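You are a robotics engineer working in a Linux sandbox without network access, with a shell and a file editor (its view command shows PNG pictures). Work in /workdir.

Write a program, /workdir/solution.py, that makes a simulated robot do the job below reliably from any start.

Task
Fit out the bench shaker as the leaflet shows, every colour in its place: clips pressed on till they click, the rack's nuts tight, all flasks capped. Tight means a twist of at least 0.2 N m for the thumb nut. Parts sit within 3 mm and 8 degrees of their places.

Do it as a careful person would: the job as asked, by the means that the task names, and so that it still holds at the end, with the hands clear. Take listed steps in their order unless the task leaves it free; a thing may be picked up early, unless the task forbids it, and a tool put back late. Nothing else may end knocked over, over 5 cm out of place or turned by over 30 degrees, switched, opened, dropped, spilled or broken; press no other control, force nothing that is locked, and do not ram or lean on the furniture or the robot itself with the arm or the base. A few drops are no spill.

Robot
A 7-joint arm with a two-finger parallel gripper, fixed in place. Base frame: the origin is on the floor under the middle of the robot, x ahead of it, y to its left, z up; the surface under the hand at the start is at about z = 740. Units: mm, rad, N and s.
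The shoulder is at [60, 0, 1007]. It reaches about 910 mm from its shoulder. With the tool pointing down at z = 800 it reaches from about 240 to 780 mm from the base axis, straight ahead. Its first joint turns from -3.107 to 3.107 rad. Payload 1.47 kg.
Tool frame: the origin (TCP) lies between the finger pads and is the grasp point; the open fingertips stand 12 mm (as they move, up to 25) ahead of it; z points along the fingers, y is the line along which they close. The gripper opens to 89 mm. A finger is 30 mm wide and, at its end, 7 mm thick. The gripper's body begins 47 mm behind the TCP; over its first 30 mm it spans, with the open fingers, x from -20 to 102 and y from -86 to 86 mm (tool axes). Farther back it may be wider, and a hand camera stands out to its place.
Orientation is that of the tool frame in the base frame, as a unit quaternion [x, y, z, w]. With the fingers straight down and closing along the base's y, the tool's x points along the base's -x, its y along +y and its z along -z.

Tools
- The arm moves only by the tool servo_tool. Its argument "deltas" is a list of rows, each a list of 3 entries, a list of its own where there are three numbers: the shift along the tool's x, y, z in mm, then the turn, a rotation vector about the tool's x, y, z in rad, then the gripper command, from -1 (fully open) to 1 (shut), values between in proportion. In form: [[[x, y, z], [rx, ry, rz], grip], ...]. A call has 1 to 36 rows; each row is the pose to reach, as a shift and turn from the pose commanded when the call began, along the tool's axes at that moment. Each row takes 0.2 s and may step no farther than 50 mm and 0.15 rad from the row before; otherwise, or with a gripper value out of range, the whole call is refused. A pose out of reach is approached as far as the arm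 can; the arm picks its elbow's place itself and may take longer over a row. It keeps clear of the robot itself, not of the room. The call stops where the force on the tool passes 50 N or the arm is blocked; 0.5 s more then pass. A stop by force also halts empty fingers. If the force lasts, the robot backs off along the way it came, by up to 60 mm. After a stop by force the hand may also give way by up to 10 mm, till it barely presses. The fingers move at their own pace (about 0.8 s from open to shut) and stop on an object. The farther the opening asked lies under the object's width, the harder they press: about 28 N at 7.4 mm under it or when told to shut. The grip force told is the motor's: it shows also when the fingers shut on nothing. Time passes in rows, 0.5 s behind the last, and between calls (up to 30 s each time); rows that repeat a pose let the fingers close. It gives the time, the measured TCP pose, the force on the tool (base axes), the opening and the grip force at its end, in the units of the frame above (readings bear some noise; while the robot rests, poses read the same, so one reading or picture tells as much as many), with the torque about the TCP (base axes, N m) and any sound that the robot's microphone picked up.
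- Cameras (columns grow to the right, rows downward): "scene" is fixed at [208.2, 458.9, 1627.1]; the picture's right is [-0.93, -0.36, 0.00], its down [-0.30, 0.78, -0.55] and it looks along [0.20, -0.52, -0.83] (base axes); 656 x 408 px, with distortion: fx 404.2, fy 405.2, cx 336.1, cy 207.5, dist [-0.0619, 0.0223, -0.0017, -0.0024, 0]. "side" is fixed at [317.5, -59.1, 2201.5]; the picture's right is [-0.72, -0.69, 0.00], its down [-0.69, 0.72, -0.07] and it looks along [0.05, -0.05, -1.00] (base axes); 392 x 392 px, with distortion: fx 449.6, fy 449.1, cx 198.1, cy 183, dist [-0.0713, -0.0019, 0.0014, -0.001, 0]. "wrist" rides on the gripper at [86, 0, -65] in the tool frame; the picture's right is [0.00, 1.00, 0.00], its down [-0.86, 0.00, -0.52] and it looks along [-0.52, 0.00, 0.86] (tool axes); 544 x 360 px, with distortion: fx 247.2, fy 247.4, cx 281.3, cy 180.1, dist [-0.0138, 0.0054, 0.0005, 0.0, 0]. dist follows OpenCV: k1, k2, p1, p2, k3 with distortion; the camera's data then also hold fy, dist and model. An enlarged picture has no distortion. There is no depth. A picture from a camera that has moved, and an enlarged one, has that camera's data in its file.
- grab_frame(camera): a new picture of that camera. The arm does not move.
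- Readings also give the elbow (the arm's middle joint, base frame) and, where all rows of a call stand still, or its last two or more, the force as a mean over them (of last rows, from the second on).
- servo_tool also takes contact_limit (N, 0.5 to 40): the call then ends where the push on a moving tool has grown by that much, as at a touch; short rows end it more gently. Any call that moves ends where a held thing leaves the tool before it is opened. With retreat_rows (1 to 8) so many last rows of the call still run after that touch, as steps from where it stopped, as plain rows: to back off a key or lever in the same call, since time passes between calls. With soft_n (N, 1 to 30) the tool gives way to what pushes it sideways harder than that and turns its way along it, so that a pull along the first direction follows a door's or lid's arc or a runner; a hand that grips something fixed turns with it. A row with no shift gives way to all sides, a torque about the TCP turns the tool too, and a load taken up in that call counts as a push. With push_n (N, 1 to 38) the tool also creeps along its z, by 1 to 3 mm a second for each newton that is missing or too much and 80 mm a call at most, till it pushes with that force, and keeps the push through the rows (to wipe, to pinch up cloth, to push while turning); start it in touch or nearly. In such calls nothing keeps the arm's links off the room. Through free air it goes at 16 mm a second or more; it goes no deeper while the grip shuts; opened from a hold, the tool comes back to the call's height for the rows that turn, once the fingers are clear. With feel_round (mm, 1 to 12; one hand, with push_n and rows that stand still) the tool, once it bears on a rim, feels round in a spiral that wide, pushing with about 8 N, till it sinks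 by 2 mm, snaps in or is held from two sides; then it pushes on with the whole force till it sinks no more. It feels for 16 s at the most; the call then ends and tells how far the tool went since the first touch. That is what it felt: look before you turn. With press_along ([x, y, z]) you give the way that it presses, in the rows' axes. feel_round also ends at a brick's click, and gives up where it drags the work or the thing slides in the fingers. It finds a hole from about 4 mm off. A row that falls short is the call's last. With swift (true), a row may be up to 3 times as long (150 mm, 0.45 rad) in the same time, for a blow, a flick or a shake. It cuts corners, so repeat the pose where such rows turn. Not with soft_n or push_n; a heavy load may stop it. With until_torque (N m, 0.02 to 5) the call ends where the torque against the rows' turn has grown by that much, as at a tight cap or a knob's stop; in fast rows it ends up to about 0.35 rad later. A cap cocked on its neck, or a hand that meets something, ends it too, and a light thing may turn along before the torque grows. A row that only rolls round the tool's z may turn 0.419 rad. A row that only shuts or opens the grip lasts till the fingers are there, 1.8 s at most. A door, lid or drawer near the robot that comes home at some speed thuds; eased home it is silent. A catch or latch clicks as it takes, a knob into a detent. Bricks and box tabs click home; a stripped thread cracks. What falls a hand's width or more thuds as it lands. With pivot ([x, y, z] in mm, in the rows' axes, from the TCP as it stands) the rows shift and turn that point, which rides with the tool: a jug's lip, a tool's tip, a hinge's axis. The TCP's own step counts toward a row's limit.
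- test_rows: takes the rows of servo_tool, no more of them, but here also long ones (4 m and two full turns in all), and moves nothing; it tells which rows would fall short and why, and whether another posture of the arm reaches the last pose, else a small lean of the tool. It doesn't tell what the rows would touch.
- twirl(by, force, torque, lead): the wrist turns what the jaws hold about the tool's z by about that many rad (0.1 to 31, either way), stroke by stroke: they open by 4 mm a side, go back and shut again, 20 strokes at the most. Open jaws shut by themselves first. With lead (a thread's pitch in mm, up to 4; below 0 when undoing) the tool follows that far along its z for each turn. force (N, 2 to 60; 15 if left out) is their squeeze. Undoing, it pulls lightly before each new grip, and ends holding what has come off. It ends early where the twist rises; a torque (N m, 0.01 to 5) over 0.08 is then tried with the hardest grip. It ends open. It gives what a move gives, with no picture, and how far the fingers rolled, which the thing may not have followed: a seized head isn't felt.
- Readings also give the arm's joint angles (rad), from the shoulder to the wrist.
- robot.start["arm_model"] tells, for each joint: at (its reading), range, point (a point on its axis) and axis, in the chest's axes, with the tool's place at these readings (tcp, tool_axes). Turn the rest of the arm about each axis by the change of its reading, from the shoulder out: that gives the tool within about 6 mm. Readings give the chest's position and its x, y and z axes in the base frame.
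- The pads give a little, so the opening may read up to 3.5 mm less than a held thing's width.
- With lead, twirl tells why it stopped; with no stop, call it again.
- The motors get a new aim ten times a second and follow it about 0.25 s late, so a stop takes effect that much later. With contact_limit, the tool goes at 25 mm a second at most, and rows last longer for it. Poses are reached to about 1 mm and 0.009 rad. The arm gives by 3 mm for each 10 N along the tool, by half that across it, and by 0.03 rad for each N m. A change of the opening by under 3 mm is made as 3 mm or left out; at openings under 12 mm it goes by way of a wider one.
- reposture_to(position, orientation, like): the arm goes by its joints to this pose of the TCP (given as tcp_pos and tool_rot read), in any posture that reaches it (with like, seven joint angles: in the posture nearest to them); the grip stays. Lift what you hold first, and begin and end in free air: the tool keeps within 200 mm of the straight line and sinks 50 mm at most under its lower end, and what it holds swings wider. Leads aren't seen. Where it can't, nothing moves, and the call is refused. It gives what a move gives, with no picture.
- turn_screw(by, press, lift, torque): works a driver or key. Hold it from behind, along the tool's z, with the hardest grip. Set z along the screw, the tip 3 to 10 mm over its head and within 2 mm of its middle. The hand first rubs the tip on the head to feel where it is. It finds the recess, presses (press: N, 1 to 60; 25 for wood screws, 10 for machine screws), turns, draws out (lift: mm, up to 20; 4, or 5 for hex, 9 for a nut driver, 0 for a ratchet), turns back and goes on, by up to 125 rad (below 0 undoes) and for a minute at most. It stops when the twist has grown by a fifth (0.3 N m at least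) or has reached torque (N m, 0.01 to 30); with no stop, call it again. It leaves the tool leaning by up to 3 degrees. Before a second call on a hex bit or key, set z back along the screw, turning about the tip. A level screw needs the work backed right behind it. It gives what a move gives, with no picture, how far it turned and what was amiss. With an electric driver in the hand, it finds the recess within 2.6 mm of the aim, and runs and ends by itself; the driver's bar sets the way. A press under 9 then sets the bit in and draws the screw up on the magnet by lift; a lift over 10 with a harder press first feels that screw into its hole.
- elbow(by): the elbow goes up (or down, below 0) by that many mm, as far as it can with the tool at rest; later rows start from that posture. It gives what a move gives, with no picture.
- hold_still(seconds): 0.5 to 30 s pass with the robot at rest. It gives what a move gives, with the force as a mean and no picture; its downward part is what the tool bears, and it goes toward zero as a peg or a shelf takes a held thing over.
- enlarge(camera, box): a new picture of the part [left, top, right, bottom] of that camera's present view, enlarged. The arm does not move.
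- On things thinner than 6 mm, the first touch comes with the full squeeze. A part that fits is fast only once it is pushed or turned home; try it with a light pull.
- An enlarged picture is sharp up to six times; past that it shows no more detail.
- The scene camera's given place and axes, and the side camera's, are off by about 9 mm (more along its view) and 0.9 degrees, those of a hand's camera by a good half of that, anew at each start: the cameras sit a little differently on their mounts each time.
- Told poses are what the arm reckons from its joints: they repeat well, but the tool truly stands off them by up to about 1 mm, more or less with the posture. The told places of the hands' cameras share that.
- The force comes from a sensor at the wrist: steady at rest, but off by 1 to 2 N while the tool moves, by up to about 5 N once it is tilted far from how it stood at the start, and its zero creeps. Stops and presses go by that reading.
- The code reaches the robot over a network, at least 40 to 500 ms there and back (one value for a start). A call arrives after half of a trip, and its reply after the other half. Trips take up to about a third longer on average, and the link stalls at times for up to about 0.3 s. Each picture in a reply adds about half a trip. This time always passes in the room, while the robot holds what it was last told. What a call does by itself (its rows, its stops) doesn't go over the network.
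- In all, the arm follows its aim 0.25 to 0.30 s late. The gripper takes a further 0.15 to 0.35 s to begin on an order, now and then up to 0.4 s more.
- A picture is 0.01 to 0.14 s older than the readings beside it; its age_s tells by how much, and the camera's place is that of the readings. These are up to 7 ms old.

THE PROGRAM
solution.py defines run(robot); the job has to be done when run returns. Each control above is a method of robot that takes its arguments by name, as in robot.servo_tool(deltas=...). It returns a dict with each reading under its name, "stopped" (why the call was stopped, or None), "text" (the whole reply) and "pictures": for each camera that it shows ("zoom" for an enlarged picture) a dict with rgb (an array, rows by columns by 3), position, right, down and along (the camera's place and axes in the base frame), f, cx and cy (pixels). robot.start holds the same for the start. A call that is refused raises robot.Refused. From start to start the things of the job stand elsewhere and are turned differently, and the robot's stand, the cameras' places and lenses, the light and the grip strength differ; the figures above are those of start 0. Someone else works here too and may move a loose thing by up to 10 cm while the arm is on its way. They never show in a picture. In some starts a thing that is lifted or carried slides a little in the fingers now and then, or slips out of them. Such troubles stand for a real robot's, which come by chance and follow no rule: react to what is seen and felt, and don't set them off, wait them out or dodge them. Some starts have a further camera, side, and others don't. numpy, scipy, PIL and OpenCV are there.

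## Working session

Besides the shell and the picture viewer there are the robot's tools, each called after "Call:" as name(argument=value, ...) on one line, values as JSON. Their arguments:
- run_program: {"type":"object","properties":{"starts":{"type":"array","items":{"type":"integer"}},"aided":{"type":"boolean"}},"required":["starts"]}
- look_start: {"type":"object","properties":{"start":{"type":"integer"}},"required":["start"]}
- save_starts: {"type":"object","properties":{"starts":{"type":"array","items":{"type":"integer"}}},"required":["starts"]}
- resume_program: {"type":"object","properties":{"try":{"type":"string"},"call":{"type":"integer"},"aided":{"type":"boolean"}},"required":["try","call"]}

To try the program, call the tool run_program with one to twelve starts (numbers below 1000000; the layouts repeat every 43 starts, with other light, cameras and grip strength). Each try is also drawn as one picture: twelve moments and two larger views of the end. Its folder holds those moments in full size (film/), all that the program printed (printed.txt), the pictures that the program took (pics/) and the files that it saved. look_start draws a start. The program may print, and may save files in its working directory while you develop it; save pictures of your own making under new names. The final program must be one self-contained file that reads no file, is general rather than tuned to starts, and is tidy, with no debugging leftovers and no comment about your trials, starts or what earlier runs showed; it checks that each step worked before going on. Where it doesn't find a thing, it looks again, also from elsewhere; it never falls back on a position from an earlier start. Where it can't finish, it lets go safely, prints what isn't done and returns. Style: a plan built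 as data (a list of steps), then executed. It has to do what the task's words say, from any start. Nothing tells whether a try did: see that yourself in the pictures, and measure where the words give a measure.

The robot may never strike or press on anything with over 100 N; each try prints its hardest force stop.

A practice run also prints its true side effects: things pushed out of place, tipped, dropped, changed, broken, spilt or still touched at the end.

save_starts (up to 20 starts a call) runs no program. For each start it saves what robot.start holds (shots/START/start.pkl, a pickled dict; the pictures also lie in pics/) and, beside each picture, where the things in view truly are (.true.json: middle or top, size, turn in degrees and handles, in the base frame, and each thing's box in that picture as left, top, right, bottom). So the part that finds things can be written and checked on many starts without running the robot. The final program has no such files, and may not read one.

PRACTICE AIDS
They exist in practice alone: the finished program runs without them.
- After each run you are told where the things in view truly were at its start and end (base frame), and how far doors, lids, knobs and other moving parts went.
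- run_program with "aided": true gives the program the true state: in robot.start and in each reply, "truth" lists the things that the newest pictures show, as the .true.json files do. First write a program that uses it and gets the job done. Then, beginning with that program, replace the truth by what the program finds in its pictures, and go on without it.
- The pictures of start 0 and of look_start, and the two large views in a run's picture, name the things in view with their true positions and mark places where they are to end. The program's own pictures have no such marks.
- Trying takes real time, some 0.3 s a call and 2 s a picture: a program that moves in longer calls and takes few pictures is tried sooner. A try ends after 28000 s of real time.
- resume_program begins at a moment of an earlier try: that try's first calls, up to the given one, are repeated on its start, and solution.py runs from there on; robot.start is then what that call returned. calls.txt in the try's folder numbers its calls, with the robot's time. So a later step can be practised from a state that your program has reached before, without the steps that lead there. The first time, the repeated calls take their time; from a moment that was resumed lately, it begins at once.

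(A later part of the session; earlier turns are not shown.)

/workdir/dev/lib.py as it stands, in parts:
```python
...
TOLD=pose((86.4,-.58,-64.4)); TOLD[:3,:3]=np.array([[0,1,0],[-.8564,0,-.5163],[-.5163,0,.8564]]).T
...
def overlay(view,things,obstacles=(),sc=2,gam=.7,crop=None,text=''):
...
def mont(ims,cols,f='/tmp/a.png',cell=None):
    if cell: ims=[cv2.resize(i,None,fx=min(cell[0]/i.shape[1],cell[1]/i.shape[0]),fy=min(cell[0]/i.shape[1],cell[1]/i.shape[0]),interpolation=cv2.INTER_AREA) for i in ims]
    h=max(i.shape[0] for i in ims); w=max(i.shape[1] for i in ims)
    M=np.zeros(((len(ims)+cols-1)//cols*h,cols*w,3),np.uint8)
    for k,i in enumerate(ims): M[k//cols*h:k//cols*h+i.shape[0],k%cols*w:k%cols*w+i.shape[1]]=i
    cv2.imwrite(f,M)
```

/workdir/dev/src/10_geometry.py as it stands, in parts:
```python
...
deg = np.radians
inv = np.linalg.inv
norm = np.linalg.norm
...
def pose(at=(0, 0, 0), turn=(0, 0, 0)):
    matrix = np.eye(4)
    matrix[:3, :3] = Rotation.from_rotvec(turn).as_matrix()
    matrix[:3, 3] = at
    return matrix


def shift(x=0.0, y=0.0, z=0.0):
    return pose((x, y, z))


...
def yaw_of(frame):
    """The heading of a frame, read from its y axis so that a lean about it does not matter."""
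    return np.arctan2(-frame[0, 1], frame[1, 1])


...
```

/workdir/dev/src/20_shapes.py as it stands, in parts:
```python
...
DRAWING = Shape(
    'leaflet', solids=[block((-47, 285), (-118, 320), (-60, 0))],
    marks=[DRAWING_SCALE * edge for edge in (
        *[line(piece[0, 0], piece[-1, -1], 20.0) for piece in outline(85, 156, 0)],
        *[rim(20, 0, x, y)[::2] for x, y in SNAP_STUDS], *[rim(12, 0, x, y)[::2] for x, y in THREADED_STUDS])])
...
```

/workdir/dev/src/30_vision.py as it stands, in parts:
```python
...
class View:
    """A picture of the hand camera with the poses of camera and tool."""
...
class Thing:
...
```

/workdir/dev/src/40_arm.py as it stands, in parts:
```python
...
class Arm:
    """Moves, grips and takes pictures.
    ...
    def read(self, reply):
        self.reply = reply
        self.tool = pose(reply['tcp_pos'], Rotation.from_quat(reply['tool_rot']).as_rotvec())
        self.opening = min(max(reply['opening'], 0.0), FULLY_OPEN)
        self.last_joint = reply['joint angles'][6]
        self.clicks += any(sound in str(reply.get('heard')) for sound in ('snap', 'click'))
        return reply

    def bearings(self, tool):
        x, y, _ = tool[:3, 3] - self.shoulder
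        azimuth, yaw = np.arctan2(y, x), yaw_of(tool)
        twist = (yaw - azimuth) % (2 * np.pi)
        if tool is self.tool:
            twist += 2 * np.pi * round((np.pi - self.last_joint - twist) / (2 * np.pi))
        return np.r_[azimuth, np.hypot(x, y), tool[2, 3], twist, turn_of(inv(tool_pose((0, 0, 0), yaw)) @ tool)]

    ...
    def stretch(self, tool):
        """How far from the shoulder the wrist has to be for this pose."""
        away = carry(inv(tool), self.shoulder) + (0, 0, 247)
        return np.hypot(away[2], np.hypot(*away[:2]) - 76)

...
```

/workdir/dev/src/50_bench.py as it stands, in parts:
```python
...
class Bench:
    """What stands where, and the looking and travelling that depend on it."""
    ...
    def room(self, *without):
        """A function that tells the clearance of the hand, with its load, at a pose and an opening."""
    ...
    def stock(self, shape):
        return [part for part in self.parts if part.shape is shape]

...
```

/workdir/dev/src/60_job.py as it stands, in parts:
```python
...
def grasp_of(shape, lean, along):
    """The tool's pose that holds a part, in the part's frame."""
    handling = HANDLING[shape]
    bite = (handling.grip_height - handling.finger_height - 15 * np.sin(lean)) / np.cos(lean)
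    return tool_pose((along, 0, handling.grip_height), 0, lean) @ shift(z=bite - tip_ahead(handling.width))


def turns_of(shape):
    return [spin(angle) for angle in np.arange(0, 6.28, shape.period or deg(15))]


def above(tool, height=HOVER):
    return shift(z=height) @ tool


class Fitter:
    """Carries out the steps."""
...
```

```bash
cd /workdir; tail -n +151 runs/012_start0/log.txt | grep -v "changed by as much" | sed 's/array//g' | cut -c1-170
```

```text
[816 #230 v74] put white tube cost 0.0 twist 109.0
[821 #232 v75] load white tube q 0.61 0.6 (([-0.2,  0.2, -0.1]), ([ 0.2, -0.3,  0. ])) (([-0.2,  0.3, -0.2]), ([ 0.2, -0.3,  0. ]))
[821 #233 v76] shaker q 0.77 moved [-0.49 -0.58  0.2 ] -0.14
[824 #235 v77] load white tube q 0.61 0.61 (([-0. ,  0.1,  0. ]), ([-0. , -0.1, -0. ])) (([-0.2,  0.1,  0.1]), ([-0.1, -0.1, -0. ]))
[824 #236 v78] shaker q 0.77 moved [ 0.11 -0.26  0.4 ] -0.02
[824 #236 v78] off [ 0.1   0.74 33.68]
[831 #238 v78] down [ 0.17 -0.18 -0.92] [-0.34 -0.    0.1 ] [-0.5, 0.0, 0.7] [0.01, -0.03, 0.0]
[835 #241 v79] placed white tube q 0.79 off [ 0.86 -0.37 -0.  ]
[835 #241 v79] ===== mount the orange tube
[836 #242 v79] grasp orange tube lean,along (0, 0) cost 1.9 twist 102.0
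[841 #244 v80] hover orange tube q 0.68 off [-0.13 -0.06 -0.09]
[847 #247 v81] low orange tube q 0.69 off [-0.21  0.39  0.11] tool off [-0.02  0.16 -0.56]
[849 #248 v81] grip 18.5 27.5 [-0.2, 0.1, 0.2]
[851 #249 v81] lifted 18.5 [-0.1, 0.0, -0.1]
[851 #249 v81] put orange tube cost 1.8 twist 97.0
[858 #252 v82] load orange tube q 0.62 0.62 (([ 0.2,  0.3, -0.1]), ([ 0.2, -0. , -0. ])) (([ 0.3,  0.2, -0.1]), ([ 0.2, -0. , -0. ]))
[858 #253 v83] shaker q 0.79 moved [-0.23  0.33  0.25] 0.06
[861 #255 v84] load orange tube q 0.67 0.67 (([-0.,  0., -0.]), ([ 0. , -0.1, -0. ])) (([-0.1,  0. ,  0. ]), ([ 0. , -0.1, -0. ]))
[861 #256 v85] shaker q 0.76 moved [ 0.13 -0.08  0.16] 0.01
[861 #256 v85] off [-0.39  0.43 34.01]
[868 #258 v85] down [-0.01  0.12 -1.34] [-0.23  0.31 -0.42] [-0.2, 0.1, 0.5] [-0.01, 0.01, 0.0]
[872 #261 v86] placed orange tube q 0.76 off [ 0.84  0.04 -0.12]
[872 #261 v86] ===== mount the purple tube
[874 #262 v86] grasp purple tube lean,along (0, 0) cost 1.7 twist 99.0
[878 #264 v87] hover purple tube q 0.67 off [-0.35  1.08 -0.25]
[884 #267 v88] low purple tube q 0.72 off [-0.11  0.22  0.1 ] tool off [0.55 0.15 0.28]
[886 #268 v88] grip 18.8 28.2 [-0.4, 0.2, 0.3]
[888 #269 v88] lifted 18.8 [-0.2, -0.1, 0.1]
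[888 #269 v88] put purple tube cost 1.4 twist 100.0
[896 #272 v89] load purple tube q 0.63 0.63 (([ 0.1,  0.2, -0.1]), ([ 0.1, -0.1,  0. ])) (([ 0.1,  0.2, -0.1]), ([ 0.1, -0.2,  0. ]))
[896 #273 v90] shaker q 0.77 moved [ 0.29 -0.11  0.08] -0.01
[899 #275 v91] load purple tube q 0.66 0.67 (([-0.1,  0.1,  0. ]), ([ 0. , -0.1,  0. ])) (([-0.1,  0.1,  0.1]), ([ 0. , -0.1, -0. ]))
[899 #276 v92] shaker q 0.74 moved [-0.03  0.09  0.04] -0.01
[899 #276 v92] off [ 0.79 -0.48 34.13]
[906 #278 v92] down [ 0.46  0.89 -1.54] [-0.19 -0.11 -0.26] [-0.4, 0.1, 1.0] [-0.03, 0.01, 0.0]
[910 #281 v93] placed purple tube q 0.72 off [ 1.28  0.06 -0.17]
[910 #281 v93] ===== mount the pink tube
[912 #282 v93] grasp pink tube lean,along (0, 0) cost 2.2 twist 109.0
[917 #284 v94] hover pink tube q 0.62 off [-0.27  0.08 -0.05]
[922 #287 v95] low pink tube q 0.7 off [-0.24  0.27 -0.03] tool off [ 0.8   0.22 -0.03]
[924 #288 v95] grip 18.5 27.3 [0.0, 0.1, 0.2]
[926 #289 v95] lifted 18.5 [0.2, -0.2, 0.4]
[926 #289 v95] put pink tube cost 1.8 twist 103.0
[933 #292 v96] load pink tube q 0.57 0.56 (([-0.1,  0.3, -0.2]), ([ 0.2, -0.1, -0. ])) (([-0.1,  0.3, -0.2]), ([ 0.2, -0.1,  0. ]))
[933 #293 v97] shaker q 0.76 moved [-0.03  0.3   0.06] 0.09
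[936 #295 v98] load pink tube q 0.59 0.59 (([-0.,  0., -0.]), ([ 0. , -0.1, -0. ])) (([-0.1,  0. ,  0. ]), ([ 0. , -0.2, -0. ]))
[936 #296 v99] shaker q 0.76 moved [-0.03  0.23  0.02] -0.05
[936 #296 v99] off [-0.47 -0.12 33.55]
[944 #298 v99] down [ 0.91  0.65 -1.24] [ 0.12 -0.3  -0.28] [-0.3, 0.1, 0.6] [-0.01, 0.01, 0.01]
[947 #301 v100] placed pink tube q 0.79 off [ 1.68 -0.2  -0.23]
[947 #301 v100] ===== mount the black tube
[948 #302 v100] grasp black tube lean,along (0, 0) cost 2.6 twist 106.0
[954 #304 v101] hover black tube q 0.68 off [-0.49 -0.01 -0.28]
[960 #307 v102] low black tube q 0.69 off [-0.05  0.66  0.22] tool off [0.5  0.31 0.71]
[962 #308 v102] grip 18.5 27.9 [-0.1, 0.3, 0.4]
[964 #309 v102] lifted 18.5 [0.0, -0.2, 0.3]
[964 #309 v102] put black tube cost 2.2 twist 105.0
[972 #312 v103] load black tube q 0.57 0.57 (([0.3, 0.2, 0. ]), ([ 0.2, -0.1, -0. ])) (([-0. ,  0.3,  0.3]), ([ 0.1, -0.3, -0. ]))
[972 #313 v104] shaker q 0.77 moved [ 0.25 -0.13 -0.  ] -0.02
[975 #315 v105] load black tube q 0.63 0.63 (([-0., -0., -0.]), ([ 0.1, -0. ,  0. ])) (([-0.1, -0. ,  0. ]), ([ 0., -0.,  0.]))
[975 #316 v106] shaker q 0.74 moved [ 0.08 -0.24  0.03] 0.0
[975 #316 v106] off [ 0.95 -0.22 34.14]
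[982 #318 v106] down [ 1.1   0.85 -1.68] [ 0.14 -0.2  -0.1 ] [-1.5, 0.6, 6.3] [0.03, 0.15, 0.0]
[986 #321 v107] placed black tube q 0.71 off [ 2.35 -0.19 -0.4 ]
[986 #321 v107] ===== mount the red flask
[988 #322 v107] grasp red flask lean,along (10, 0) cost 3.1 twist 178.0
[993 #324 v108] hover red flask q 0.86 off [0.66 0.57 0.54]
[998 #327 v109] low red flask q 0.75 off [0.09 0.1  0.71] tool off [-0.42 -0.12  0.75]
[1000 #328 v109] grip 22.0 27.8 [-0.1, -0.1, 0.6]
[1003 #329 v109] lifted 22.0 [-0.2, 0.3, -0.2]
[1003 #329 v109] put red flask cost 0.0 twist 178.0
[1010 #332 v110] load red flask q 0.69 0.69 (([ 0.1,  0.2, -0.1]), ([0.1, 0.1, 0. ])) (([ 0.1,  0.2, -0.2]), ([0.1, 0. , 0. ]))
[1010 #333 v111] shaker q 0.75 moved [-1.16  0.73  0.1 ] 0.15
[1014 #335 v112] load red flask q 0.72 0.72 (([-0.1, -0. ,  0. ]), ([0., 0., 0.])) (([-0.1, -0. ,  0.1]), ([0. , 0.1, 0. ]))
[1014 #336 v113] shaker q 0.73 moved [ 0.07 -0.29  0.01] -0.0
[1014 #336 v113] off [ 0.69  0.   27.59]
[1020 #338 v113] down [ 0.78 -0.73  0.57] [ 0.02 -0.08  0.08] [-0.1, -0.1, 0.9] [0.03, 0.07, 0.0]
[1024 #341 v114] placed red flask q 0.85 off [ 0.11 -0.78  0.6 ]
[1024 #341 v114] ===== mount the yellow flask
[1025 #342 v114] grasp yellow flask lean,along (0, 0) cost 0.0 twist 182.0
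[1031 #344 v115] hover yellow flask q 0.84 off [ 0.23 -0.71  0.92]
[1036 #347 v116] low yellow flask q 0.75 off [ 0.2  -0.34  0.71] tool off [-0.57  0.38  0.67]
[1038 #348 v116] grip 22.0 27.7 [0.0, 0.0, 0.6]
[1040 #349 v116] lifted 22.0 [-0.2, 0.2, 0.1]
[1040 #349 v116] put yellow flask cost 0.0 twist 187.0
[1046 #351 v117] load yellow flask q 0.67 0.69 (([-0.6,  0.1,  0.3]), ([ 0.1,  0.6, -0. ])) (([ 0.4,  0.1, -1.1]), ([0. , 0.1, 0. ]))
[1046 #352 v118] shaker q 0.78 moved [ 0.05 -0.33  0.06] -0.08
[1049 #354 v119] load yellow flask q 0.7 0.71 (([-0.2, -0. ,  0.2]), ([ 0.1,  0.3, -0. ])) (([-0.4, -0. ,  0.4]), ([ 0.1,  0.4, -0. ]))
[1049 #355 v120] shaker q 0.78 moved [ 0.13 -0.07  0.17] -0.0
[1049 #355 v120] off [ 0.51 -0.4  28.01]
[1055 #357 v120] down [0.29 0.03 0.35] [-0.22 -0.19  0.09] [0.2, 0.4, 1.1] [-0.04, -0.03, -0.01]
[1059 #360 v121] placed yellow flask q 0.81 off [-0.34 -0.02  0.53]
[1059 #360 v121] ===== mount the green flask
[1060 #361 v121] grasp green flask lean,along (0, 0) cost 0.0 twist 183.0
[1065 #363 v122] hover green flask q 0.82 off [-0.48  0.57  0.99]
[1071 #366 v123] low green flask q 0.68 off [ 0.75 -0.16  0.62] tool off [-0.92  0.69  0.32]
[1073 #367 v123] grip 21.5 28.2 [0.1, -0.1, 0.5]
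[1075 #368 v123] lifted 21.5 [0.1, 0.0, -0.1]
[1075 #368 v123] put green flask cost 0.0 twist 182.0
[1080 #370 v124] load green flask q 0.67 0.68 (([-0.3,  0.1, -0.1]), ([ 0.2,  0.4, -0. ])) (([ 0.6,  0.2, -1.3]), ([0.2, 0. , 0. ]))
[1080 #371 v125] shaker q 0.74 moved [ 0.2   0.03 -0.3 ] 0.03
[1083 #373 v126] load green flask q 0.67 0.67 (([-0.1,  0. ,  0.1]), ([ 0.1,  0.2, -0. ])) (([-0.1,  0. ,  0.1]), ([ 0.1,  0.3, -0. ]))
[1083 #374 v127] shaker q 0.72 moved [0.18 0.03 0.12] 0.0
[1083 #374 v127] off [ 1.19 -0.15 28.41]
[1090 #376 v127] down [ 1.33 -0.57  0.69] [ 0.14 -0.39  0.24] [-0.2, 0.1, 0.9] [-0.01, 0.01, -0.01]
[1093 #379 v128] placed green flask q 0.81 off [ 0.68 -0.27  0.59]
[1093 #379 v128] ===== mount the blue flask
[1094 #380 v128] grasp blue flask lean,along (0, 0) cost 0.0 twist 177.0
[1100 #382 v129] hover blue flask q 0.84 off [ 0.7  -0.69  0.71]
[1105 #385 v130] low blue flask q 0.73 off [ 0.4  -0.45  1.08] tool off [-0.35  0.03  1.46]
[1107 #386 v130] grip 21.5 28.5 [0.0, 0.3, 0.4]
[1110 #387 v130] lifted 21.5 [0.2, 0.2, 0.0]
[1110 #387 v130] put blue flask cost 0.0 twist 175.0
[1114 #389 v131] load blue flask q 0.65 0.65 (([-0.2,  0.1,  0.2]), ([0. , 0.2, 0. ])) (([-0.4,  0.1,  0.4]), ([0. , 0.4, 0. ]))
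[1114 #390 v132] shaker q 0.74 moved [ 0.16 -0.2  -0.36] -0.03
[1118 #392 v133] load blue flask q 0.68 0.68 (([-0.1, -0. ,  0.2]), ([ 0.1,  0.1, -0. ])) (([-0.3, -0. ,  0.3]), ([ 0.1,  0.2, -0. ]))
[1118 #393 v134] shaker q 0.74 moved [ 0.04  0.09 -0.21] -0.01
[1118 #393 v134] off [ 0.02 -0.43 28.02]
[1124 #395 v134] down [ 0.37 -0.19  1.69] [ 0.38 -0.08  0.13] [0.0, 0.6, 0.5] [-0.06, 0.04, -0.01]
[1128 #398 v135] placed blue flask q 0.84 off [-0.02  0.1   0.74]
[1128 #398 v135] ===== mount the red cap
[1130 #399 v135] grasp red cap lean,along (0, 0) cost 1.3 twist 171.0
[1136 #402 v136] hover red cap q 0.74 off [ 0.01 -0.34 -0.08]
[1142 #405 v137] low red cap q 0.69 off [0.06 0.18 0.11] tool off [-0.46  0.33  0.41]
[1144 #406 v137] grip 27.5 28.0 [-0.2, 0.3, 0.5]
[1146 #407 v137] lifted 27.5 [0.3, 0.2, 0.1]
[1146 #407 v137] put red cap cost 1.3 twist 148.0
[1151 #409 v138] load red cap q 0.71 0.71 (([ 0.1,  0.2, -0.1]), ([0. , 0.1, 0. ])) (([ 0.1,  0.2, -0.1]), ([0. , 0.1, 0. ]))
[1151 #410 v139] shaker q 0.81 moved [-0.6  -0.99  0.29] -0.0
[1154 #412 v140] load red cap q 0.7 0.7 (([ 0.1,  0. , -0.1]), ([ 0.,  0., -0.])) (([ 0.1,  0. , -0.1]), ([ 0.,  0., -0.]))
[1154 #413 v141] shaker q 0.76 moved [ 0.14 -0.01  0.14] -0.01
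[1154 #413 v141] off [ 0.05  0.66 29.4 ]
[1160 #415 v141] down [1.17 0.55 1.13] [-0.26  0.23 -0.23] [-0.1, 0.3, 1.4] [-0.05, 0.02, 0.0]
[1164 #418 v142] placed red cap q 0.77 off [0.75 0.14 0.3 ]
[1164 #418 v142] ===== mount the yellow cap
[1165 #419 v142] grasp yellow cap lean,along (0, 0) cost 1.4 twist 147.0
[1170 #421 v143] hover yellow cap q 0.75 off [0.05 0.23 0.02]
[1175 #424 v144] low yellow cap q 0.66 off [-0.23  0.2   0.17] tool off [0.01 0.21 0.23]
[1177 #425 v144] grip 27.5 27.8 [0.3, 0.3, 0.4]
[1180 #426 v144] lifted 27.5 [0.3, -0.1, 0.2]
[1180 #426 v144] put yellow cap cost 1.5 twist 142.0
[1185 #428 v145] load yellow cap q 0.71 0.71 (([0.1, 0.2, 0. ]), ([0., 0., 0.])) (([0.1, 0.2, 0. ]), ([ 0.,  0., -0.]))
[1185 #429 v146] shaker q 0.74 moved [ 0.18  0.32 -0.44] -0.06
[1188 #431 v147] load yellow cap q 0.74 0.74 (([ 0., -0., -0.]), ([0., 0., 0.])) (([ 0., -0., -0.]), ([0., 0., 0.]))
[1188 #432 v148] shaker q 0.71 moved [-0.01  0.17 -0.12] -0.03
[1188 #432 v148] off [ 0.01  0.15 29.56]
[1194 #434 v148] down [1.66 0.62 1.67] [ 0.09 -0.26 -0.24] [0.2, 0.0, 0.4] [-0.01, 0.04, -0.01]
[1198 #437 v149] placed yellow cap q 0.8 off [1.19 0.53 0.75]
[1198 #437 v149] ===== mount the green cap
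[1200 #438 v149] grasp green cap lean,along (0, 0) cost 1.4 twist 135.0
[1205 #440 v150] hover green cap q 0.7 off [0.32 0.9  0.55]
[1211 #443 v151] low green cap q 0.71 off [-0.31  0.09  0.3 ] tool off [-0.61 -0.94  0.14]
[1213 #444 v151] grip 28.8 28.3 [0.3, 0.0, 1.2]
[1215 #445 v151] lifted 28.8 [0.2, 0.1, 0.3]
[1215 #445 v151] put green cap cost 1.4 twist 181.0
[1220 #447 v152] load green cap q 0.69 0.7 (([-0.2,  0.2, -0.2]), ([ 0. , -0.1,  0. ])) (([-0.2,  0.2, -0.2]), ([ 0., -0.,  0.]))
[1220 #448 v153] shaker q 0.76 moved [ 0.12 -0.12  0.29] 0.08
[1224 #450 v154] load green cap q 0.73 0.73 (([ 0.1, -0. , -0.1]), ([-0. , -0.1, -0. ])) (([ 0.1, -0. , -0.2]), ([-0. , -0.1, -0. ]))
[1224 #451 v155] shaker q 0.73 moved [ 0.11 -0.55  0.13] 0.03
[1224 #451 v155] off [ 0.08  0.09 29.33]
[1230 #453 v155] down [ 0.27 -0.84  1.25] [ 0.04  0.03 -0.16] [0.0, 0.1, 1.1] [0.0, 0.02, -0.01]
[1234 #456 v156] placed green cap q 0.74 off [-0.02 -0.37  0.39]
[1234 #456 v156] ===== mount the blue cap
[1235 #457 v156] grasp blue cap lean,along (0, 0) cost 1.2 twist 174.0
[1240 #459 v157] hover blue cap q 0.71 off [-0.08 -0.01 -0.14]
[1246 #462 v158] low blue cap q 0.71 off [0.18 0.16 0.23] tool off [-1.03  0.11  0.11]
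[1248 #463 v158] grip 27.5 27.6 [0.4, -0.1, 0.1]
[1250 #464 v158] lifted 27.5 [0.1, 0.0, 0.2]
[1250 #464 v158] put blue cap cost 1.2 twist 175.0
[1257 #467 v159] load blue cap q 0.72 0.71 (([-0.1,  0.2,  0. ]), ([0., 0., 0.])) (([-0.1,  0.2,  0.1]), ([0., 0., 0.]))
[1257 #468 v160] shaker q 0.78 moved [ 0.23  0.32 -0.13] 0.02
[1260 #470 v161] load blue cap q 0.72 0.72 (([-0.,  0.,  0.]), ([0.1, 0. , 0. ])) (([-0.,  0.,  0.]), ([0., 0., 0.]))
[1260 #471 v162] shaker q 0.75 moved [-0.22 -0.27 -0.23] 0.01
[1260 #471 v162] off [ 0.47 -0.09 29.62]
[1266 #473 v162] down [1.56 0.6  1.42] [ 0.31 -0.11 -0.14] [-0.2, 0.3, 0.9] [-0.02, 0.03, -0.01]
[1270 #476 v163] placed blue cap q 0.71 off [1.34 0.31 0.59]
[1270 #476 v163] end; cpu 56 views 164
```

```bash
cd /workdir; grep -E "cal |\[\('|=====|grasp|TROUBLE|down|placed|twirl|pressed|over|left the|end;|grip " runs/012_start26/log.txt | sed 's/array//g' | cut -c1-150; grep "\[('" runs/012_start*/log.txt; ls -la runs/012_start0 runs/012_start26; cat runs/012_start0/printed.txt
```

```text
[109 #38 v15] cal [608.41 325.48 813.91] 44.93 [ 2.1  -1.4  -4.07] [-14.23  -2.72   5.01] (['white', 'orange', 'purple', 'pink', 'black'], ['red', 'ye
[109 #38 v15] [('rack', 0.79), ('green flask', 0.8), ('blue flask', 0.79), ('yellow flask', 0.79), ('red flask', 0.78), ('clip', 0.72), ('clip', 0.7),
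[109 #38 v15] ===== mount the rack
[120 #39 v15] grasp rack lean,along (0, -28) cost 10.8 twist 159.0
[128 #42 v16] hover rack q 0.76 off [-0.07 -0.29  0.2 ]
[136 #46 v17] grip 30.0 27.4 [-0.3, -0.1, 0.3]
[157 #56 v21] down [ 0.29 -0.55  1.  ] [-0.14  0.09 -0.02] [-0.2, -0.2, 0.1] [0.1, 0.02, -0.01]
[162 #59 v22] placed rack q 0.84 off [ 0.26 -0.4   0.72]
[162 #59 v22] ===== mount the nut
[164 #60 v22] grasp nut lean,along (0, 0) cost 1.3 twist 143.0
[171 #63 v23] hover nut q 0.63 off [-0.32 -0.54  0.22]
[179 #67 v24] grip 26.1 27.9 [-0.3, -0.4, 0.2]
[195 #76 v28] down [-0.44 -0.67  0.52] [-0.09 -0.27  0.44] [-1.0, -0.3, 0.6] [0.04, -0.02, 0.01]
[199 #79 v29] placed nut q 0.69 off [-1.26 -0.34  0.18]
[199 #79 v29] ===== tighten the nut
[203 #82 v30] over nut lean 0 q 0.72 off [0.42 0.25 0.33]
[271 #84 v30]     twirl {'by': 25, 'force': 15, 'torque': 0.32, 'lead': 1.25}   [579.7, 427.6, 879.9] F [-0.4, 0.0, 0.0] op 38.2 ['fingers rolled: 17.
[333 #85 v30]     twirl {'by': 25, 'force': 15, 'torque': 0.32, 'lead': 1.25}   [579.3, 428.0, 877.3] F [-0.2, -0.2, 0.1] op 38.2 ['fingers rolled: 15
[378 #86 v30]     twirl {'by': 25, 'force': 15, 'torque': 0.32, 'lead': 1.25} the twist at the wrist rose to the torque asked for  [579.6, 427.7, 876.
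[381 #88 v30] ===== mount the nut
[382 #89 v30] TROUBLE the hand cannot get at the nut
[382 #89 v30] ===== mount the nut
[384 #90 v30] TROUBLE the hand cannot get at the nut
[384 #90 v30] ===== tighten the nut
[384 #90 v30] ===== mount the clip
[385 #91 v30] grasp clip lean,along (0, 0) cost 0.6 twist 125.0
[391 #93 v31] hover clip q 0.83 off [-0.29  0.18  0.18]
[399 #97 v32] grip 59.7 27.8 [-0.3, -0.3, 0.3]
[416 #106 v36] down [-0.36 -0.94  2.85] [-0.02  0.26  0.11] [-0.8, -0.8, 1.0] [-0.03, -0.05, -0.01]
[420 #109 v37] placed clip q 0.71 off [0.26 0.5  1.34]
[420 #109 v37] ===== press the clip
[424 #112 v38] over clip lean 0 q 0.74 off [-0.19 -0.51  0.68]
[432 #115 v38] pressed [ 1.2   1.2  -1.06] [-2.6, -2.3, 37.8]
[435 #116 v38] ===== mount the clip
[436 #117 v38] grasp clip lean,along (45, 0) cost 14.3 twist 216.0
[444 #120 v39] hover clip q 0.81 off [-1.2  -0.13  0.25]
[453 #124 v40] grip 60.1 27.5 [-2.2, 1.0, 1.1]
[471 #134 v44] down [ 0.1  -0.67  0.65] [ 0.1  -0.41  0.07] [-0.7, -0.8, -1.1] [0.23, 0.15, -0.1]
[475 #137 v45] placed clip q 0.8 off [-0.37 -0.88  0.06]
[475 #137 v45] ===== press the clip
[485 #141 v46] over clip lean 0 q 0.76 off [-0.09  0.3   1.35]
[493 #144 v46] pressed [-0.43 -0.44 -0.38] [-1.4, -1.5, 36.9]
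[495 #145 v46] ===== mount the clip
[497 #146 v46] grasp clip lean,along (10, 0) cost 3.0 twist 136.0
[504 #149 v47] hover clip q 0.84 off [-0.22 -0.29  0.01]
[512 #153 v48] grip 59.7 27.8 [-1.0, 0.0, 2.4]
[528 #162 v52] down [-0.22 -0.5   2.7 ] [-0.18  0.08  0.27] [-1.3, -0.2, 1.5] [-0.07, -0.06, 0.0]
[532 #165 v53] placed clip q 0.72 off [-0.42  0.79  1.16]
[532 #165 v53] ===== press the clip
[537 #168 v54] over clip lean 0 q 0.79 off [-0.21 -0.39  0.97]
[545 #171 v54] pressed [ 1.64  1.13 -1.07] [-3.0, -1.3, 37.9]
[548 #172 v54] ===== mount the clip
[549 #173 v54] grasp clip lean,along (30, 0) cost 8.8 twist 134.0
[554 #175 v55] hover clip q 0.8 off [-0.24  0.85 -0.14]
[563 #179 v56] grip 60.1 27.2 [-1.2, 0.8, 0.9]
[579 #188 v60] down [-0.26 -0.49  2.89] [-0.07  0.12 -0.18] [-1.5, 0.6, 1.6] [-0.08, -0.11, 0.04]
[583 #191 v61] placed clip q 0.74 off [0.15 0.18 0.45]
[583 #191 v61] ===== press the clip
[588 #194 v62] over clip lean 0 q 0.72 off [ 0.04 -0.05  0.92]
[596 #197 v62] pressed [-0.34 -0.95 -0.56] [-3.5, -1.6, 38.2]
[598 #198 v62]     servo_tool {} stopped in row 5: the held thing left the tool; the commande  [653.9, 211.3, 852.7] F [1.2, 1.2, -1.1] op 12.9 []
[598 #198 v62] ===== mount the white tube
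[599 #199 v62] grasp white tube lean,along (5, 0) cost 1.7 twist 121.0
[606 #202 v63] hover white tube q 0.65 off [ 0.05 -0.38  0.05]
[614 #206 v64] grip 18.3 27.8 [-0.9, 0.0, 0.2]
[632 #215 v68] down [ 0.02  0.43 -0.51] [-0.06  0.11  0.13] [-1.5, -1.4, 6.9] [-0.1, -0.09, -0.01]
[636 #218 v69] placed white tube q 0.82 off [-0.59  0.73  0.12]
[636 #218 v69] ===== mount the orange tube
[637 #219 v69] grasp orange tube lean,along (10, 0) cost 6.6 twist 176.0
[642 #221 v70] hover orange tube q 0.71 off [ 0.5  -0.24 -0.13]
[650 #225 v71] grip 18.3 27.3 [-0.7, 0.0, 0.2]
[671 #235 v75] down [ 0.07  0.06 -1.84] [ 0.04 -0.03  0.01] [-2.2, -0.8, 5.6] [-0.07, 0.06, 0.02]
[675 #238 v76] placed orange tube q 0.8 off [ 0.08  0.96 -0.31]
[675 #238 v76] ===== mount the purple tube
[676 #239 v76] grasp purple tube lean,along (15, 0) cost 9.4 twist 121.0
[681 #241 v77] hover purple tube q 0.67 off [-0.07 -0.5  -0.22]
[689 #245 v78] grip 18.3 27.8 [-0.9, 0.1, 0.7]
[708 #254 v82] down [ 0.    0.57 -1.91] [ 0.19 -0.05 -0.23] [-2.0, -0.3, 5.7] [-0.12, -0.07, 0.03]
[712 #257 v83] placed purple tube q 0.78 off [ 0.34  0.62 -0.24]
[712 #257 v83] ===== mount the pink tube
[713 #258 v83] grasp pink tube lean,along (20, 0) cost 10.9 twist 89.0
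[718 #260 v84] hover pink tube q 0.68 off [-0.31 -0.47 -0.17]
[726 #264 v85] grip 18.3 28.1 [-1.4, 0.4, 0.8]
[746 #274 v89] down [ 0.81  0.2  -1.58] [-0.12 -0.15 -0.07] [-2.1, -0.3, 6.7] [-0.08, -0.04, 0.05]
[750 #277 v90] placed pink tube q 0.72 off [ 0.82  0.51 -0.39]
[750 #277 v90] ===== mount the black tube
[752 #278 v90] grasp black tube lean,along (25, 0) cost 13.1 twist 102.0
[757 #280 v91] hover black tube q 0.65 off [ 0.02 -0.33 -0.03]
[765 #284 v92] grip 18.7 27.7 [-1.5, 0.4, 1.1]
[786 #294 v96] down [-0.38  0.72 -2.23] [ 0.32 -0.1  -0.08] [-2.2, -0.3, 5.7] [-0.12, 0.04, 0.03]
[790 #297 v97] placed black tube q 0.62 off [-0.4   0.34 -0.54]
[790 #297 v97] ===== mount the red flask
[792 #298 v97] grasp red flask lean,along (45, 0) cost 11.9 twist 175.0
[797 #300 v98] hover red flask q 0.92 off [ 0.19 -0.43  0.4 ]
[805 #304 v99] grip 21.8 27.9 [-2.5, 1.4, 1.3]
[825 #314 v103] down [ 1.03 -0.39  1.18] [-0.12 -0.4   0.09] [-2.9, 0.9, 1.7] [-0.16, -0.15, -0.21]
[829 #317 v104] placed red flask q 0.92 off [0.53 0.1  0.67]
[829 #317 v104] ===== mount the yellow flask
[830 #318 v104] grasp yellow flask lean,along (0, 0) cost 0.1 twist 176.0
[835 #320 v105] hover yellow flask q 0.88 off [ 0.93 -0.7   0.74]
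[843 #324 v106] grip 21.8 27.5 [-0.4, -0.1, 0.1]
[861 #333 v110] down [1.66 0.36 0.75] [-0.05 -0.34 -0.12] [-3.1, -2.0, 8.2] [-0.04, -0.05, -0.01]
[865 #336 v111] placed yellow flask q 0.84 off [1.02 0.93 0.77]
[865 #336 v111] ===== mount the green flask
[867 #337 v111] grasp green flask lean,along (20, 0) cost 5.1 twist 181.0
[872 #339 v112] hover green flask q 0.88 off [ 0.4  -0.36  0.34]
[880 #343 v113] grip 21.4 28.0 [-1.5, 0.5, 0.6]
[897 #352 v117] down [ 0.36 -0.52  1.75] [-0.05 -0.02 -0.01] [-1.9, -0.2, 1.1] [-0.03, -0.2, -0.04]
[901 #355 v118] placed green flask q 0.87 off [0.07 0.09 0.81]
[901 #355 v118] ===== mount the blue flask
[902 #356 v118] grasp blue flask lean,along (5, 0) cost 2.3 twist 186.0
[908 #358 v119] hover blue flask q 0.88 off [ 0.67 -0.53  0.74]
[915 #362 v120] grip 21.8 27.7 [-0.8, 0.0, -0.2]
[932 #371 v124] down [ 0.55 -0.46  1.67] [-0.2  -0.16  0.03] [-0.4, 0.1, 0.5] [0.02, -0.07, -0.02]
[936 #374 v125] placed blue flask q 0.87 off [0.24 0.31 0.94]
[936 #374 v125] ===== mount the red cap
[938 #375 v125] grasp red cap lean,along (0, 0) cost 1.2 twist 184.0
[944 #377 v126] hover red cap q 0.79 off [ 0.25 -0.6  -0.16]
[952 #381 v127] grip 27.7 28.6 [-0.5, -0.2, 0.1]
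[969 #390 v131] down [-0.15  0.1   1.34] [-0.1   0.12  0.05] [-1.0, 0.1, 0.7] [-0.03, -0.11, -0.01]
[972 #393 v132] placed red cap q 0.8 off [-0.6   0.23  0.68]
[972 #393 v132] ===== mount the yellow cap
[974 #394 v132] grasp yellow cap lean,along (0, 0) cost 1.3 twist 186.0
[978 #396 v133] hover yellow cap q 0.79 off [ 0.72 -0.81  0.06]
[986 #400 v134] grip 27.7 27.7 [-0.5, -0.2, -0.4]
[1004 #409 v138] down [1.42 0.   1.73] [-0.3   0.1   0.19] [-0.6, -0.4, 0.4] [0.02, -0.05, -0.01]
[1008 #412 v139] placed yellow cap q 0.84 off [0.83 0.12 0.95]
[1008 #412 v139] ===== mount the green cap
[1009 #413 v139] grasp green cap lean,along (10, 0) cost 3.8 twist 190.0
[1015 #415 v140] hover green cap q 0.86 off [-0.07 -0.38 -0.18]
[1023 #419 v141] grip 28.9 27.8 [-0.8, 0.0, 0.5]
[1040 #428 v145] down [ 0.55 -0.91  1.9 ] [-0.23 -0.53  0.19] [-1.1, -0.1, 1.1] [-0.02, -0.13, -0.03]
[1044 #431 v146] placed green cap q 0.8 off [-0.11 -0.13  0.85]
[1044 #431 v146] ===== mount the blue cap
[1046 #432 v146] grasp blue cap lean,along (0, 0) cost 1.3 twist 200.0
[1051 #434 v147] hover blue cap q 0.78 off [ 0.21 -0.57 -0.15]
[1059 #438 v148] grip 28.9 27.4 [-0.6, 0.0, 0.1]
[1079 #448 v152] down [0.97 0.23 1.65] [-0.01  0.04  0.25] [-0.8, 0.0, 0.5] [0.0, -0.1, -0.01]
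[1083 #451 v153] placed blue cap q 0.82 off [0.52 0.07 0.76]
[1083 #451 v153] end; cpu 48 views 154
runs/012_start0/log.txt:[112 #40 v17] [('rack', 0.76), ('yellow flask', 0.8), ('red flask', 0.79), ('green flask', 0.78), ('blue flask', 0.78), ('clip', 0.66), ('clip', 0.63), ('clip', 0.62), ('clip', 0.62), ('yellow cap', 0.81), ('red cap', 0.8), ('blue cap', 0.79), ('green cap', 0.78), ('pink tube', 0.62), ('purple tube', 0.61), ('black tube', 0.61), ('orange tube', 0.6), ('white tube', 0.58), ('nut', 0.6), ('nut', 0.55)] 20
runs/012_start26/log.txt:[109 #38 v15] [('rack', 0.79), ('green flask', 0.8), ('blue flask', 0.79), ('yellow flask', 0.79), ('red flask', 0.78), ('clip', 0.72), ('clip', 0.7), ('clip', 0.69), ('clip', 0.67), ('green cap', 0.82), ('yellow cap', 0.82), ('red cap', 0.81), ('blue cap', 0.8), ('pink tube', 0.63), ('orange tube', 0.62), ('white tube', 0.59), ('purple tube', 0.59), ('black tube', 0.58), ('nut', 0.74), ('nut', 0.58)] 20
runs/012_start0:
total 49540
drwxr-xr-x  4 agent agent     4096 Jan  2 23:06 .
drwxr-xr-x 16 agent agent     4096 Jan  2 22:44 ..
-rw-r--r--  1 agent agent    10431 Jan  1  1970 calls.txt
drwxr-xr-x  2 agent agent     4096 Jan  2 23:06 film
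-rw-r--r--  1 agent agent  1432963 Jan  1  1970 film.png
-rw-r--r--  1 agent agent    27558 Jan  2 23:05 log.txt
drwxr-xr-x  2 agent agent    12288 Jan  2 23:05 pics
-rw-r--r--  1 agent agent       13 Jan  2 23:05 printed.txt
-rw-r--r--  1 agent agent    61748 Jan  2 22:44 solution.py
-rw-r--r--  1 agent agent 49156050 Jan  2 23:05 views.pkl

runs/012_start26:
total 35364
drwxr-xr-x  4 agent agent     4096 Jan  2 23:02 .
drwxr-xr-x 16 agent agent     4096 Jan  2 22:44 ..
-rw-r--r--  1 agent agent     9798 Jan  1  1970 calls.txt
drwxr-xr-x  2 agent agent     4096 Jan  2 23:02 film
-rw-r--r--  1 agent agent  1506459 Jan  1  1970 film.png
-rw-r--r--  1 agent agent    25104 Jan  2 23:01 log.txt
drwxr-xr-x  2 agent agent    12288 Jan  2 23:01 pics
-rw-r--r--  1 agent agent      139 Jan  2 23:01 printed.txt
-rw-r--r--  1 agent agent    61748 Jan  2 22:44 solution.py
-rw-r--r--  1 agent agent 34563317 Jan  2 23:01 views.pkl
not done: []
```

```bash
cd /workdir; df -h . /tmp | cat; cat >> dev/lib.py <<'E'

SHAPES={s.name:s for s in (SHAKER,RACK,NUT,CLIP,TUBE,FLASK,CAP,DRAWING)}
def note(*a): print(*a)
def loadviews(run):
    V=pickle.load(open(f'/workdir/runs/{run}/views.pkl','rb'))
    return V
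def mkview(d):
    p=dict(d['pic'],rgb=cv2.imdecode(d['pic']['rgb'],1))
    return View(p,d['tool'],d['opening'],d['err'])
def mkthings(d):
    T=[Thing(SHAPES[n],p,c) for n,c,p,_,_ in d['things']]
    for t,x in zip(T,d['things']):
        if x[4]: T[0].riders.append(t)
    return T
def mkfitter(d):
    f=Fitter.__new__(Fitter); b=Bench.__new__(Bench); a=Arm.__new__(Arm)
    a.shoulder=np.array([60,0,1007.]); a.tool=d['tool']; a.opening=d['opening']; a.mount=TOLD; a.mount_error=d['err']
    az=np.arctan2(a.tool[1,3],a.tool[0,3]-60); a.last_joint=np.pi-(yaw_of(a.tool)-az)%(2*np.pi)
    T=mkthings(d); b.arm=a; b.shaker,b.drawing,b.parts=T[0],T[1],T[2:]; b.hold=d['hold']; b.load=next((t for t,x in zip(T,d['things']) if x[3]),None)
    f.bench,f.arm=b,a
    return f
def show(V,idx,sc=1.5,cols=3,cell=(520,350),fit=-1):
    ims=[]
    for i in idx:
        d=V[i]; v=mkview(d); T=mkthings(d); th=[]; tx=f"{i} {d['by']}"
        if d['fits'] and fit is not None:
            n,c,p,q,r=d['fits'][fit]; t=Thing(SHAPES[n],p,c); t.riders=[Thing(SHAPES[a],b) for a,b in r]; th=[t]; tx+=f' q{q:.2f}'
            obs=[o.body for o in T if not any(o.shape is x.shape and norm(o.at-x.at)<12 for x in [t,*t.riders])]
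        ims.append(overlay(v,th,obs if th else [],sc=sc,text=tx))
    mont(ims,cols,cell=cell)
E
cat > /tmp/d1.py <<'E'
exec(open('/workdir/dev/lib.py').read())
V=loadviews('012_start26'); f=mkfitter(V[30]); b=f.bench
print(inv(b.shaker.pose)@b.drawing.pose)
seat=b.shaker.pose@shift(52,-93,13)
cl=b.room()
for lean in (0,5,10,20):
    print(lean,[(round(np.degrees(f.arm.bearings(t)[3])),round(f.arm.stretch(above(t))),round(cl(t,39),1)) for t in [seat@u@grasp_of(NUT,deg(lean),0) for u in turns_of(NUT)[::2]]])
V0=loadviews('012_start0'); T=mkthings(V0[30]); print(inv(T[0].pose)@T[1].pose)
show(V,[8,9,7])
print([v['by'] for v in V[:17]])
E
python3 /tmp/d1.py
```

```text
Filesystem      Size  Used Avail Use% Mounted on
/dev/vda        252G  2.2G   79G   3% /
/dev/vda        252G  2.2G   79G   3% /
[[  0.489  -0.194  -0.851 248.387]
 [  0.098   0.981  -0.167  17.48 ]
 [  0.867  -0.002   0.498 -29.63 ]
 [  0.      0.      0.      1.   ]]
0 [(20, 663, np.float64(11.2)), (50, 663, np.float64(11.2)), (80, 663, np.float64(11.9)), (110, 663, np.float64(17.4)), (140, 663, np.float64(11.7)), (170, 663, np.float64(11.2)), (200, 663, np.float64(11.2)), (230, 663, np.float64(11.2)), (260, 663, np.float64(11.9)), (290, 663, np.float64(17.4)), (320, 663, np.float64(11.7)), (350, 663, np.float64(11.2))]
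5 [(20, 686, np.float64(11.8)), (50, 679, np.float64(11.2)), (80, 667, np.float64(12.1)), (110, 655, np.float64(17.7)), (140, 645, np.float64(11.9)), (170, 640, np.float64(11.2)), (200, 641, np.float64(11.8)), (230, 648, np.float64(13.1)), (260, 659, np.float64(14.3)), (290, 672, np.float64(19.4)), (320, 682, np.float64(14.2)), (350, 687, np.float64(13.1))]
10 [(20, 709, np.float64(11.9)), (50, 695, np.float64(11.1)), (80, 672, np.float64(12.2)), (110, 647, np.float64(17.9)), (140, 627, np.float64(12.0)), (170, 616, np.float64(11.1)), (200, 618, np.float64(12.1)), (231, 633, np.float64(14.9)), (261, 656, np.float64(16.8)), (291, 681, np.float64(21.7)), (321, 701, np.float64(16.7)), (350, 711, np.float64(14.7))]
20 [(20, 755, np.float64(11.7)), (50, 727, np.float64(11.1)), (80, 682, np.float64(12.4)), (110, 633, np.float64(18.1)), (140, 591, np.float64(12.2)), (170, 570, np.float64(11.1)), (201, 575, np.float64(11.9)), (231, 604, np.float64(17.3)), (261, 650, np.float64(21.9)), (291, 699, np.float64(26.6)), (321, 739, np.float64(21.8)), (350, 759, np.float64(17.1))]
[[   0.491    0.157   -0.857  194.256]
 [  -0.077    0.988    0.137 -170.903]
 [   0.868   -0.001    0.497  -29.386]
 [   0.       0.       0.       1.   ]]
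['find_shaker/prepare', 'calibrate_camera/prepare', 'calibrate_camera/prepare', 'calibrate_camera/prepare', 'calibrate_camera/prepare', 'calibrate_camera/prepare', 'calibrate_camera/prepare', 'calibrate_camera/prepare', 'read_leaflet/prepare', 'read_leaflet/prepare', 'survey/take_stock', 'survey/take_stock', 'survey/take_stock', 'survey/take_stock', 'survey/take_stock', 'survey/take_stock', 'sight/pick']
```

```bash
cd /workdir; cat > /tmp/d1.py <<'E'
exec(open('/workdir/dev/lib.py').read())
V=loadviews('012_start26'); f=mkfitter(V[30]); b=f.bench
for p in b.parts: print(p,p.at)
nut=[p for p in b.stock(NUT) if p not in b.shaker.riders][0]
cl=b.room(nut)
for lean in (0,10,20):
    print(lean,[(round(np.degrees(f.arm.bearings(t)[3])),round(f.arm.stretch(above(t))),round(float(cl(t,39)),1)) for t in [nut.pose@u@grasp_of(NUT,deg(lean),0) for u in turns_of(NUT)[::2]]])
T=mkthings(V[16])
mont([overlay(mkview(V[i]),[t for t in T[2:] if t.shape in (NUT,TUBE)],[t.body for t in T],sc=1.3,text=str(i)) for i in range(10,16)],3,cell=(700,470))
E
python3 /tmp/d1.py
```

```text
rack [645.578 361.571 814.714]
green flask [807.715 189.639 744.457]
blue flask [769.287 -69.258 743.984]
yellow flask [658.915  41.286 743.931]
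red flask [917.768  79.074 744.506]
clip [714.301 -14.052 745.453]
clip [733.7   115.227 745.47 ]
clip [844.279   4.877 745.626]
clip [863.71  134.906 745.484]
green cap [788.533  60.183 745.16 ]
yellow cap [392.908 453.784 744.705]
red cap [312.238 373.248 744.572]
blue cap [352.587 413.457 744.616]
pink tube [343.424 505.992 744.935]
orange tube [264.114 426.75  744.525]
white tube [383.155 545.625 744.951]
purple tube [422.853 585.222 745.003]
black tube [303.721 466.371 744.599]
nut [980.918  18.889 744.239]
nut [578.925 427.853 827.18 ]
0 [(359, 850, 22.6), (29, 850, 15.0), (59, 850, 14.1), (89, 850, 30.0), (119, 850, 30.0), (149, 850, 30.0), (179, 850, 30.0), (209, 850, 15.0), (239, 850, 14.1), (269, 850, 23.0), (299, 850, 22.6), (329, 850, 22.6)]
10 [(359, 899, 30.0), (29, 893, 23.1), (59, 876, 12.7), (89, 852, 28.4), (119, 829, 30.0), (149, 811, 30.0), (179, 804, 30.0), (209, 810, 12.3), (239, 827, 21.2), (269, 851, 30.0), (299, 874, 30.0), (329, 892, 30.0)]
20 [(359, 948, 30.0), (29, 937, 30.0), (58, 903, 12.9), (88, 856, 19.8), (118, 808, 30.0), (149, 773, 30.0), (179, 760, 21.2), (209, 771, 11.0), (239, 805, 29.1), (269, 852, 30.0), (299, 900, 30.0), (329, 935, 30.0)]
```

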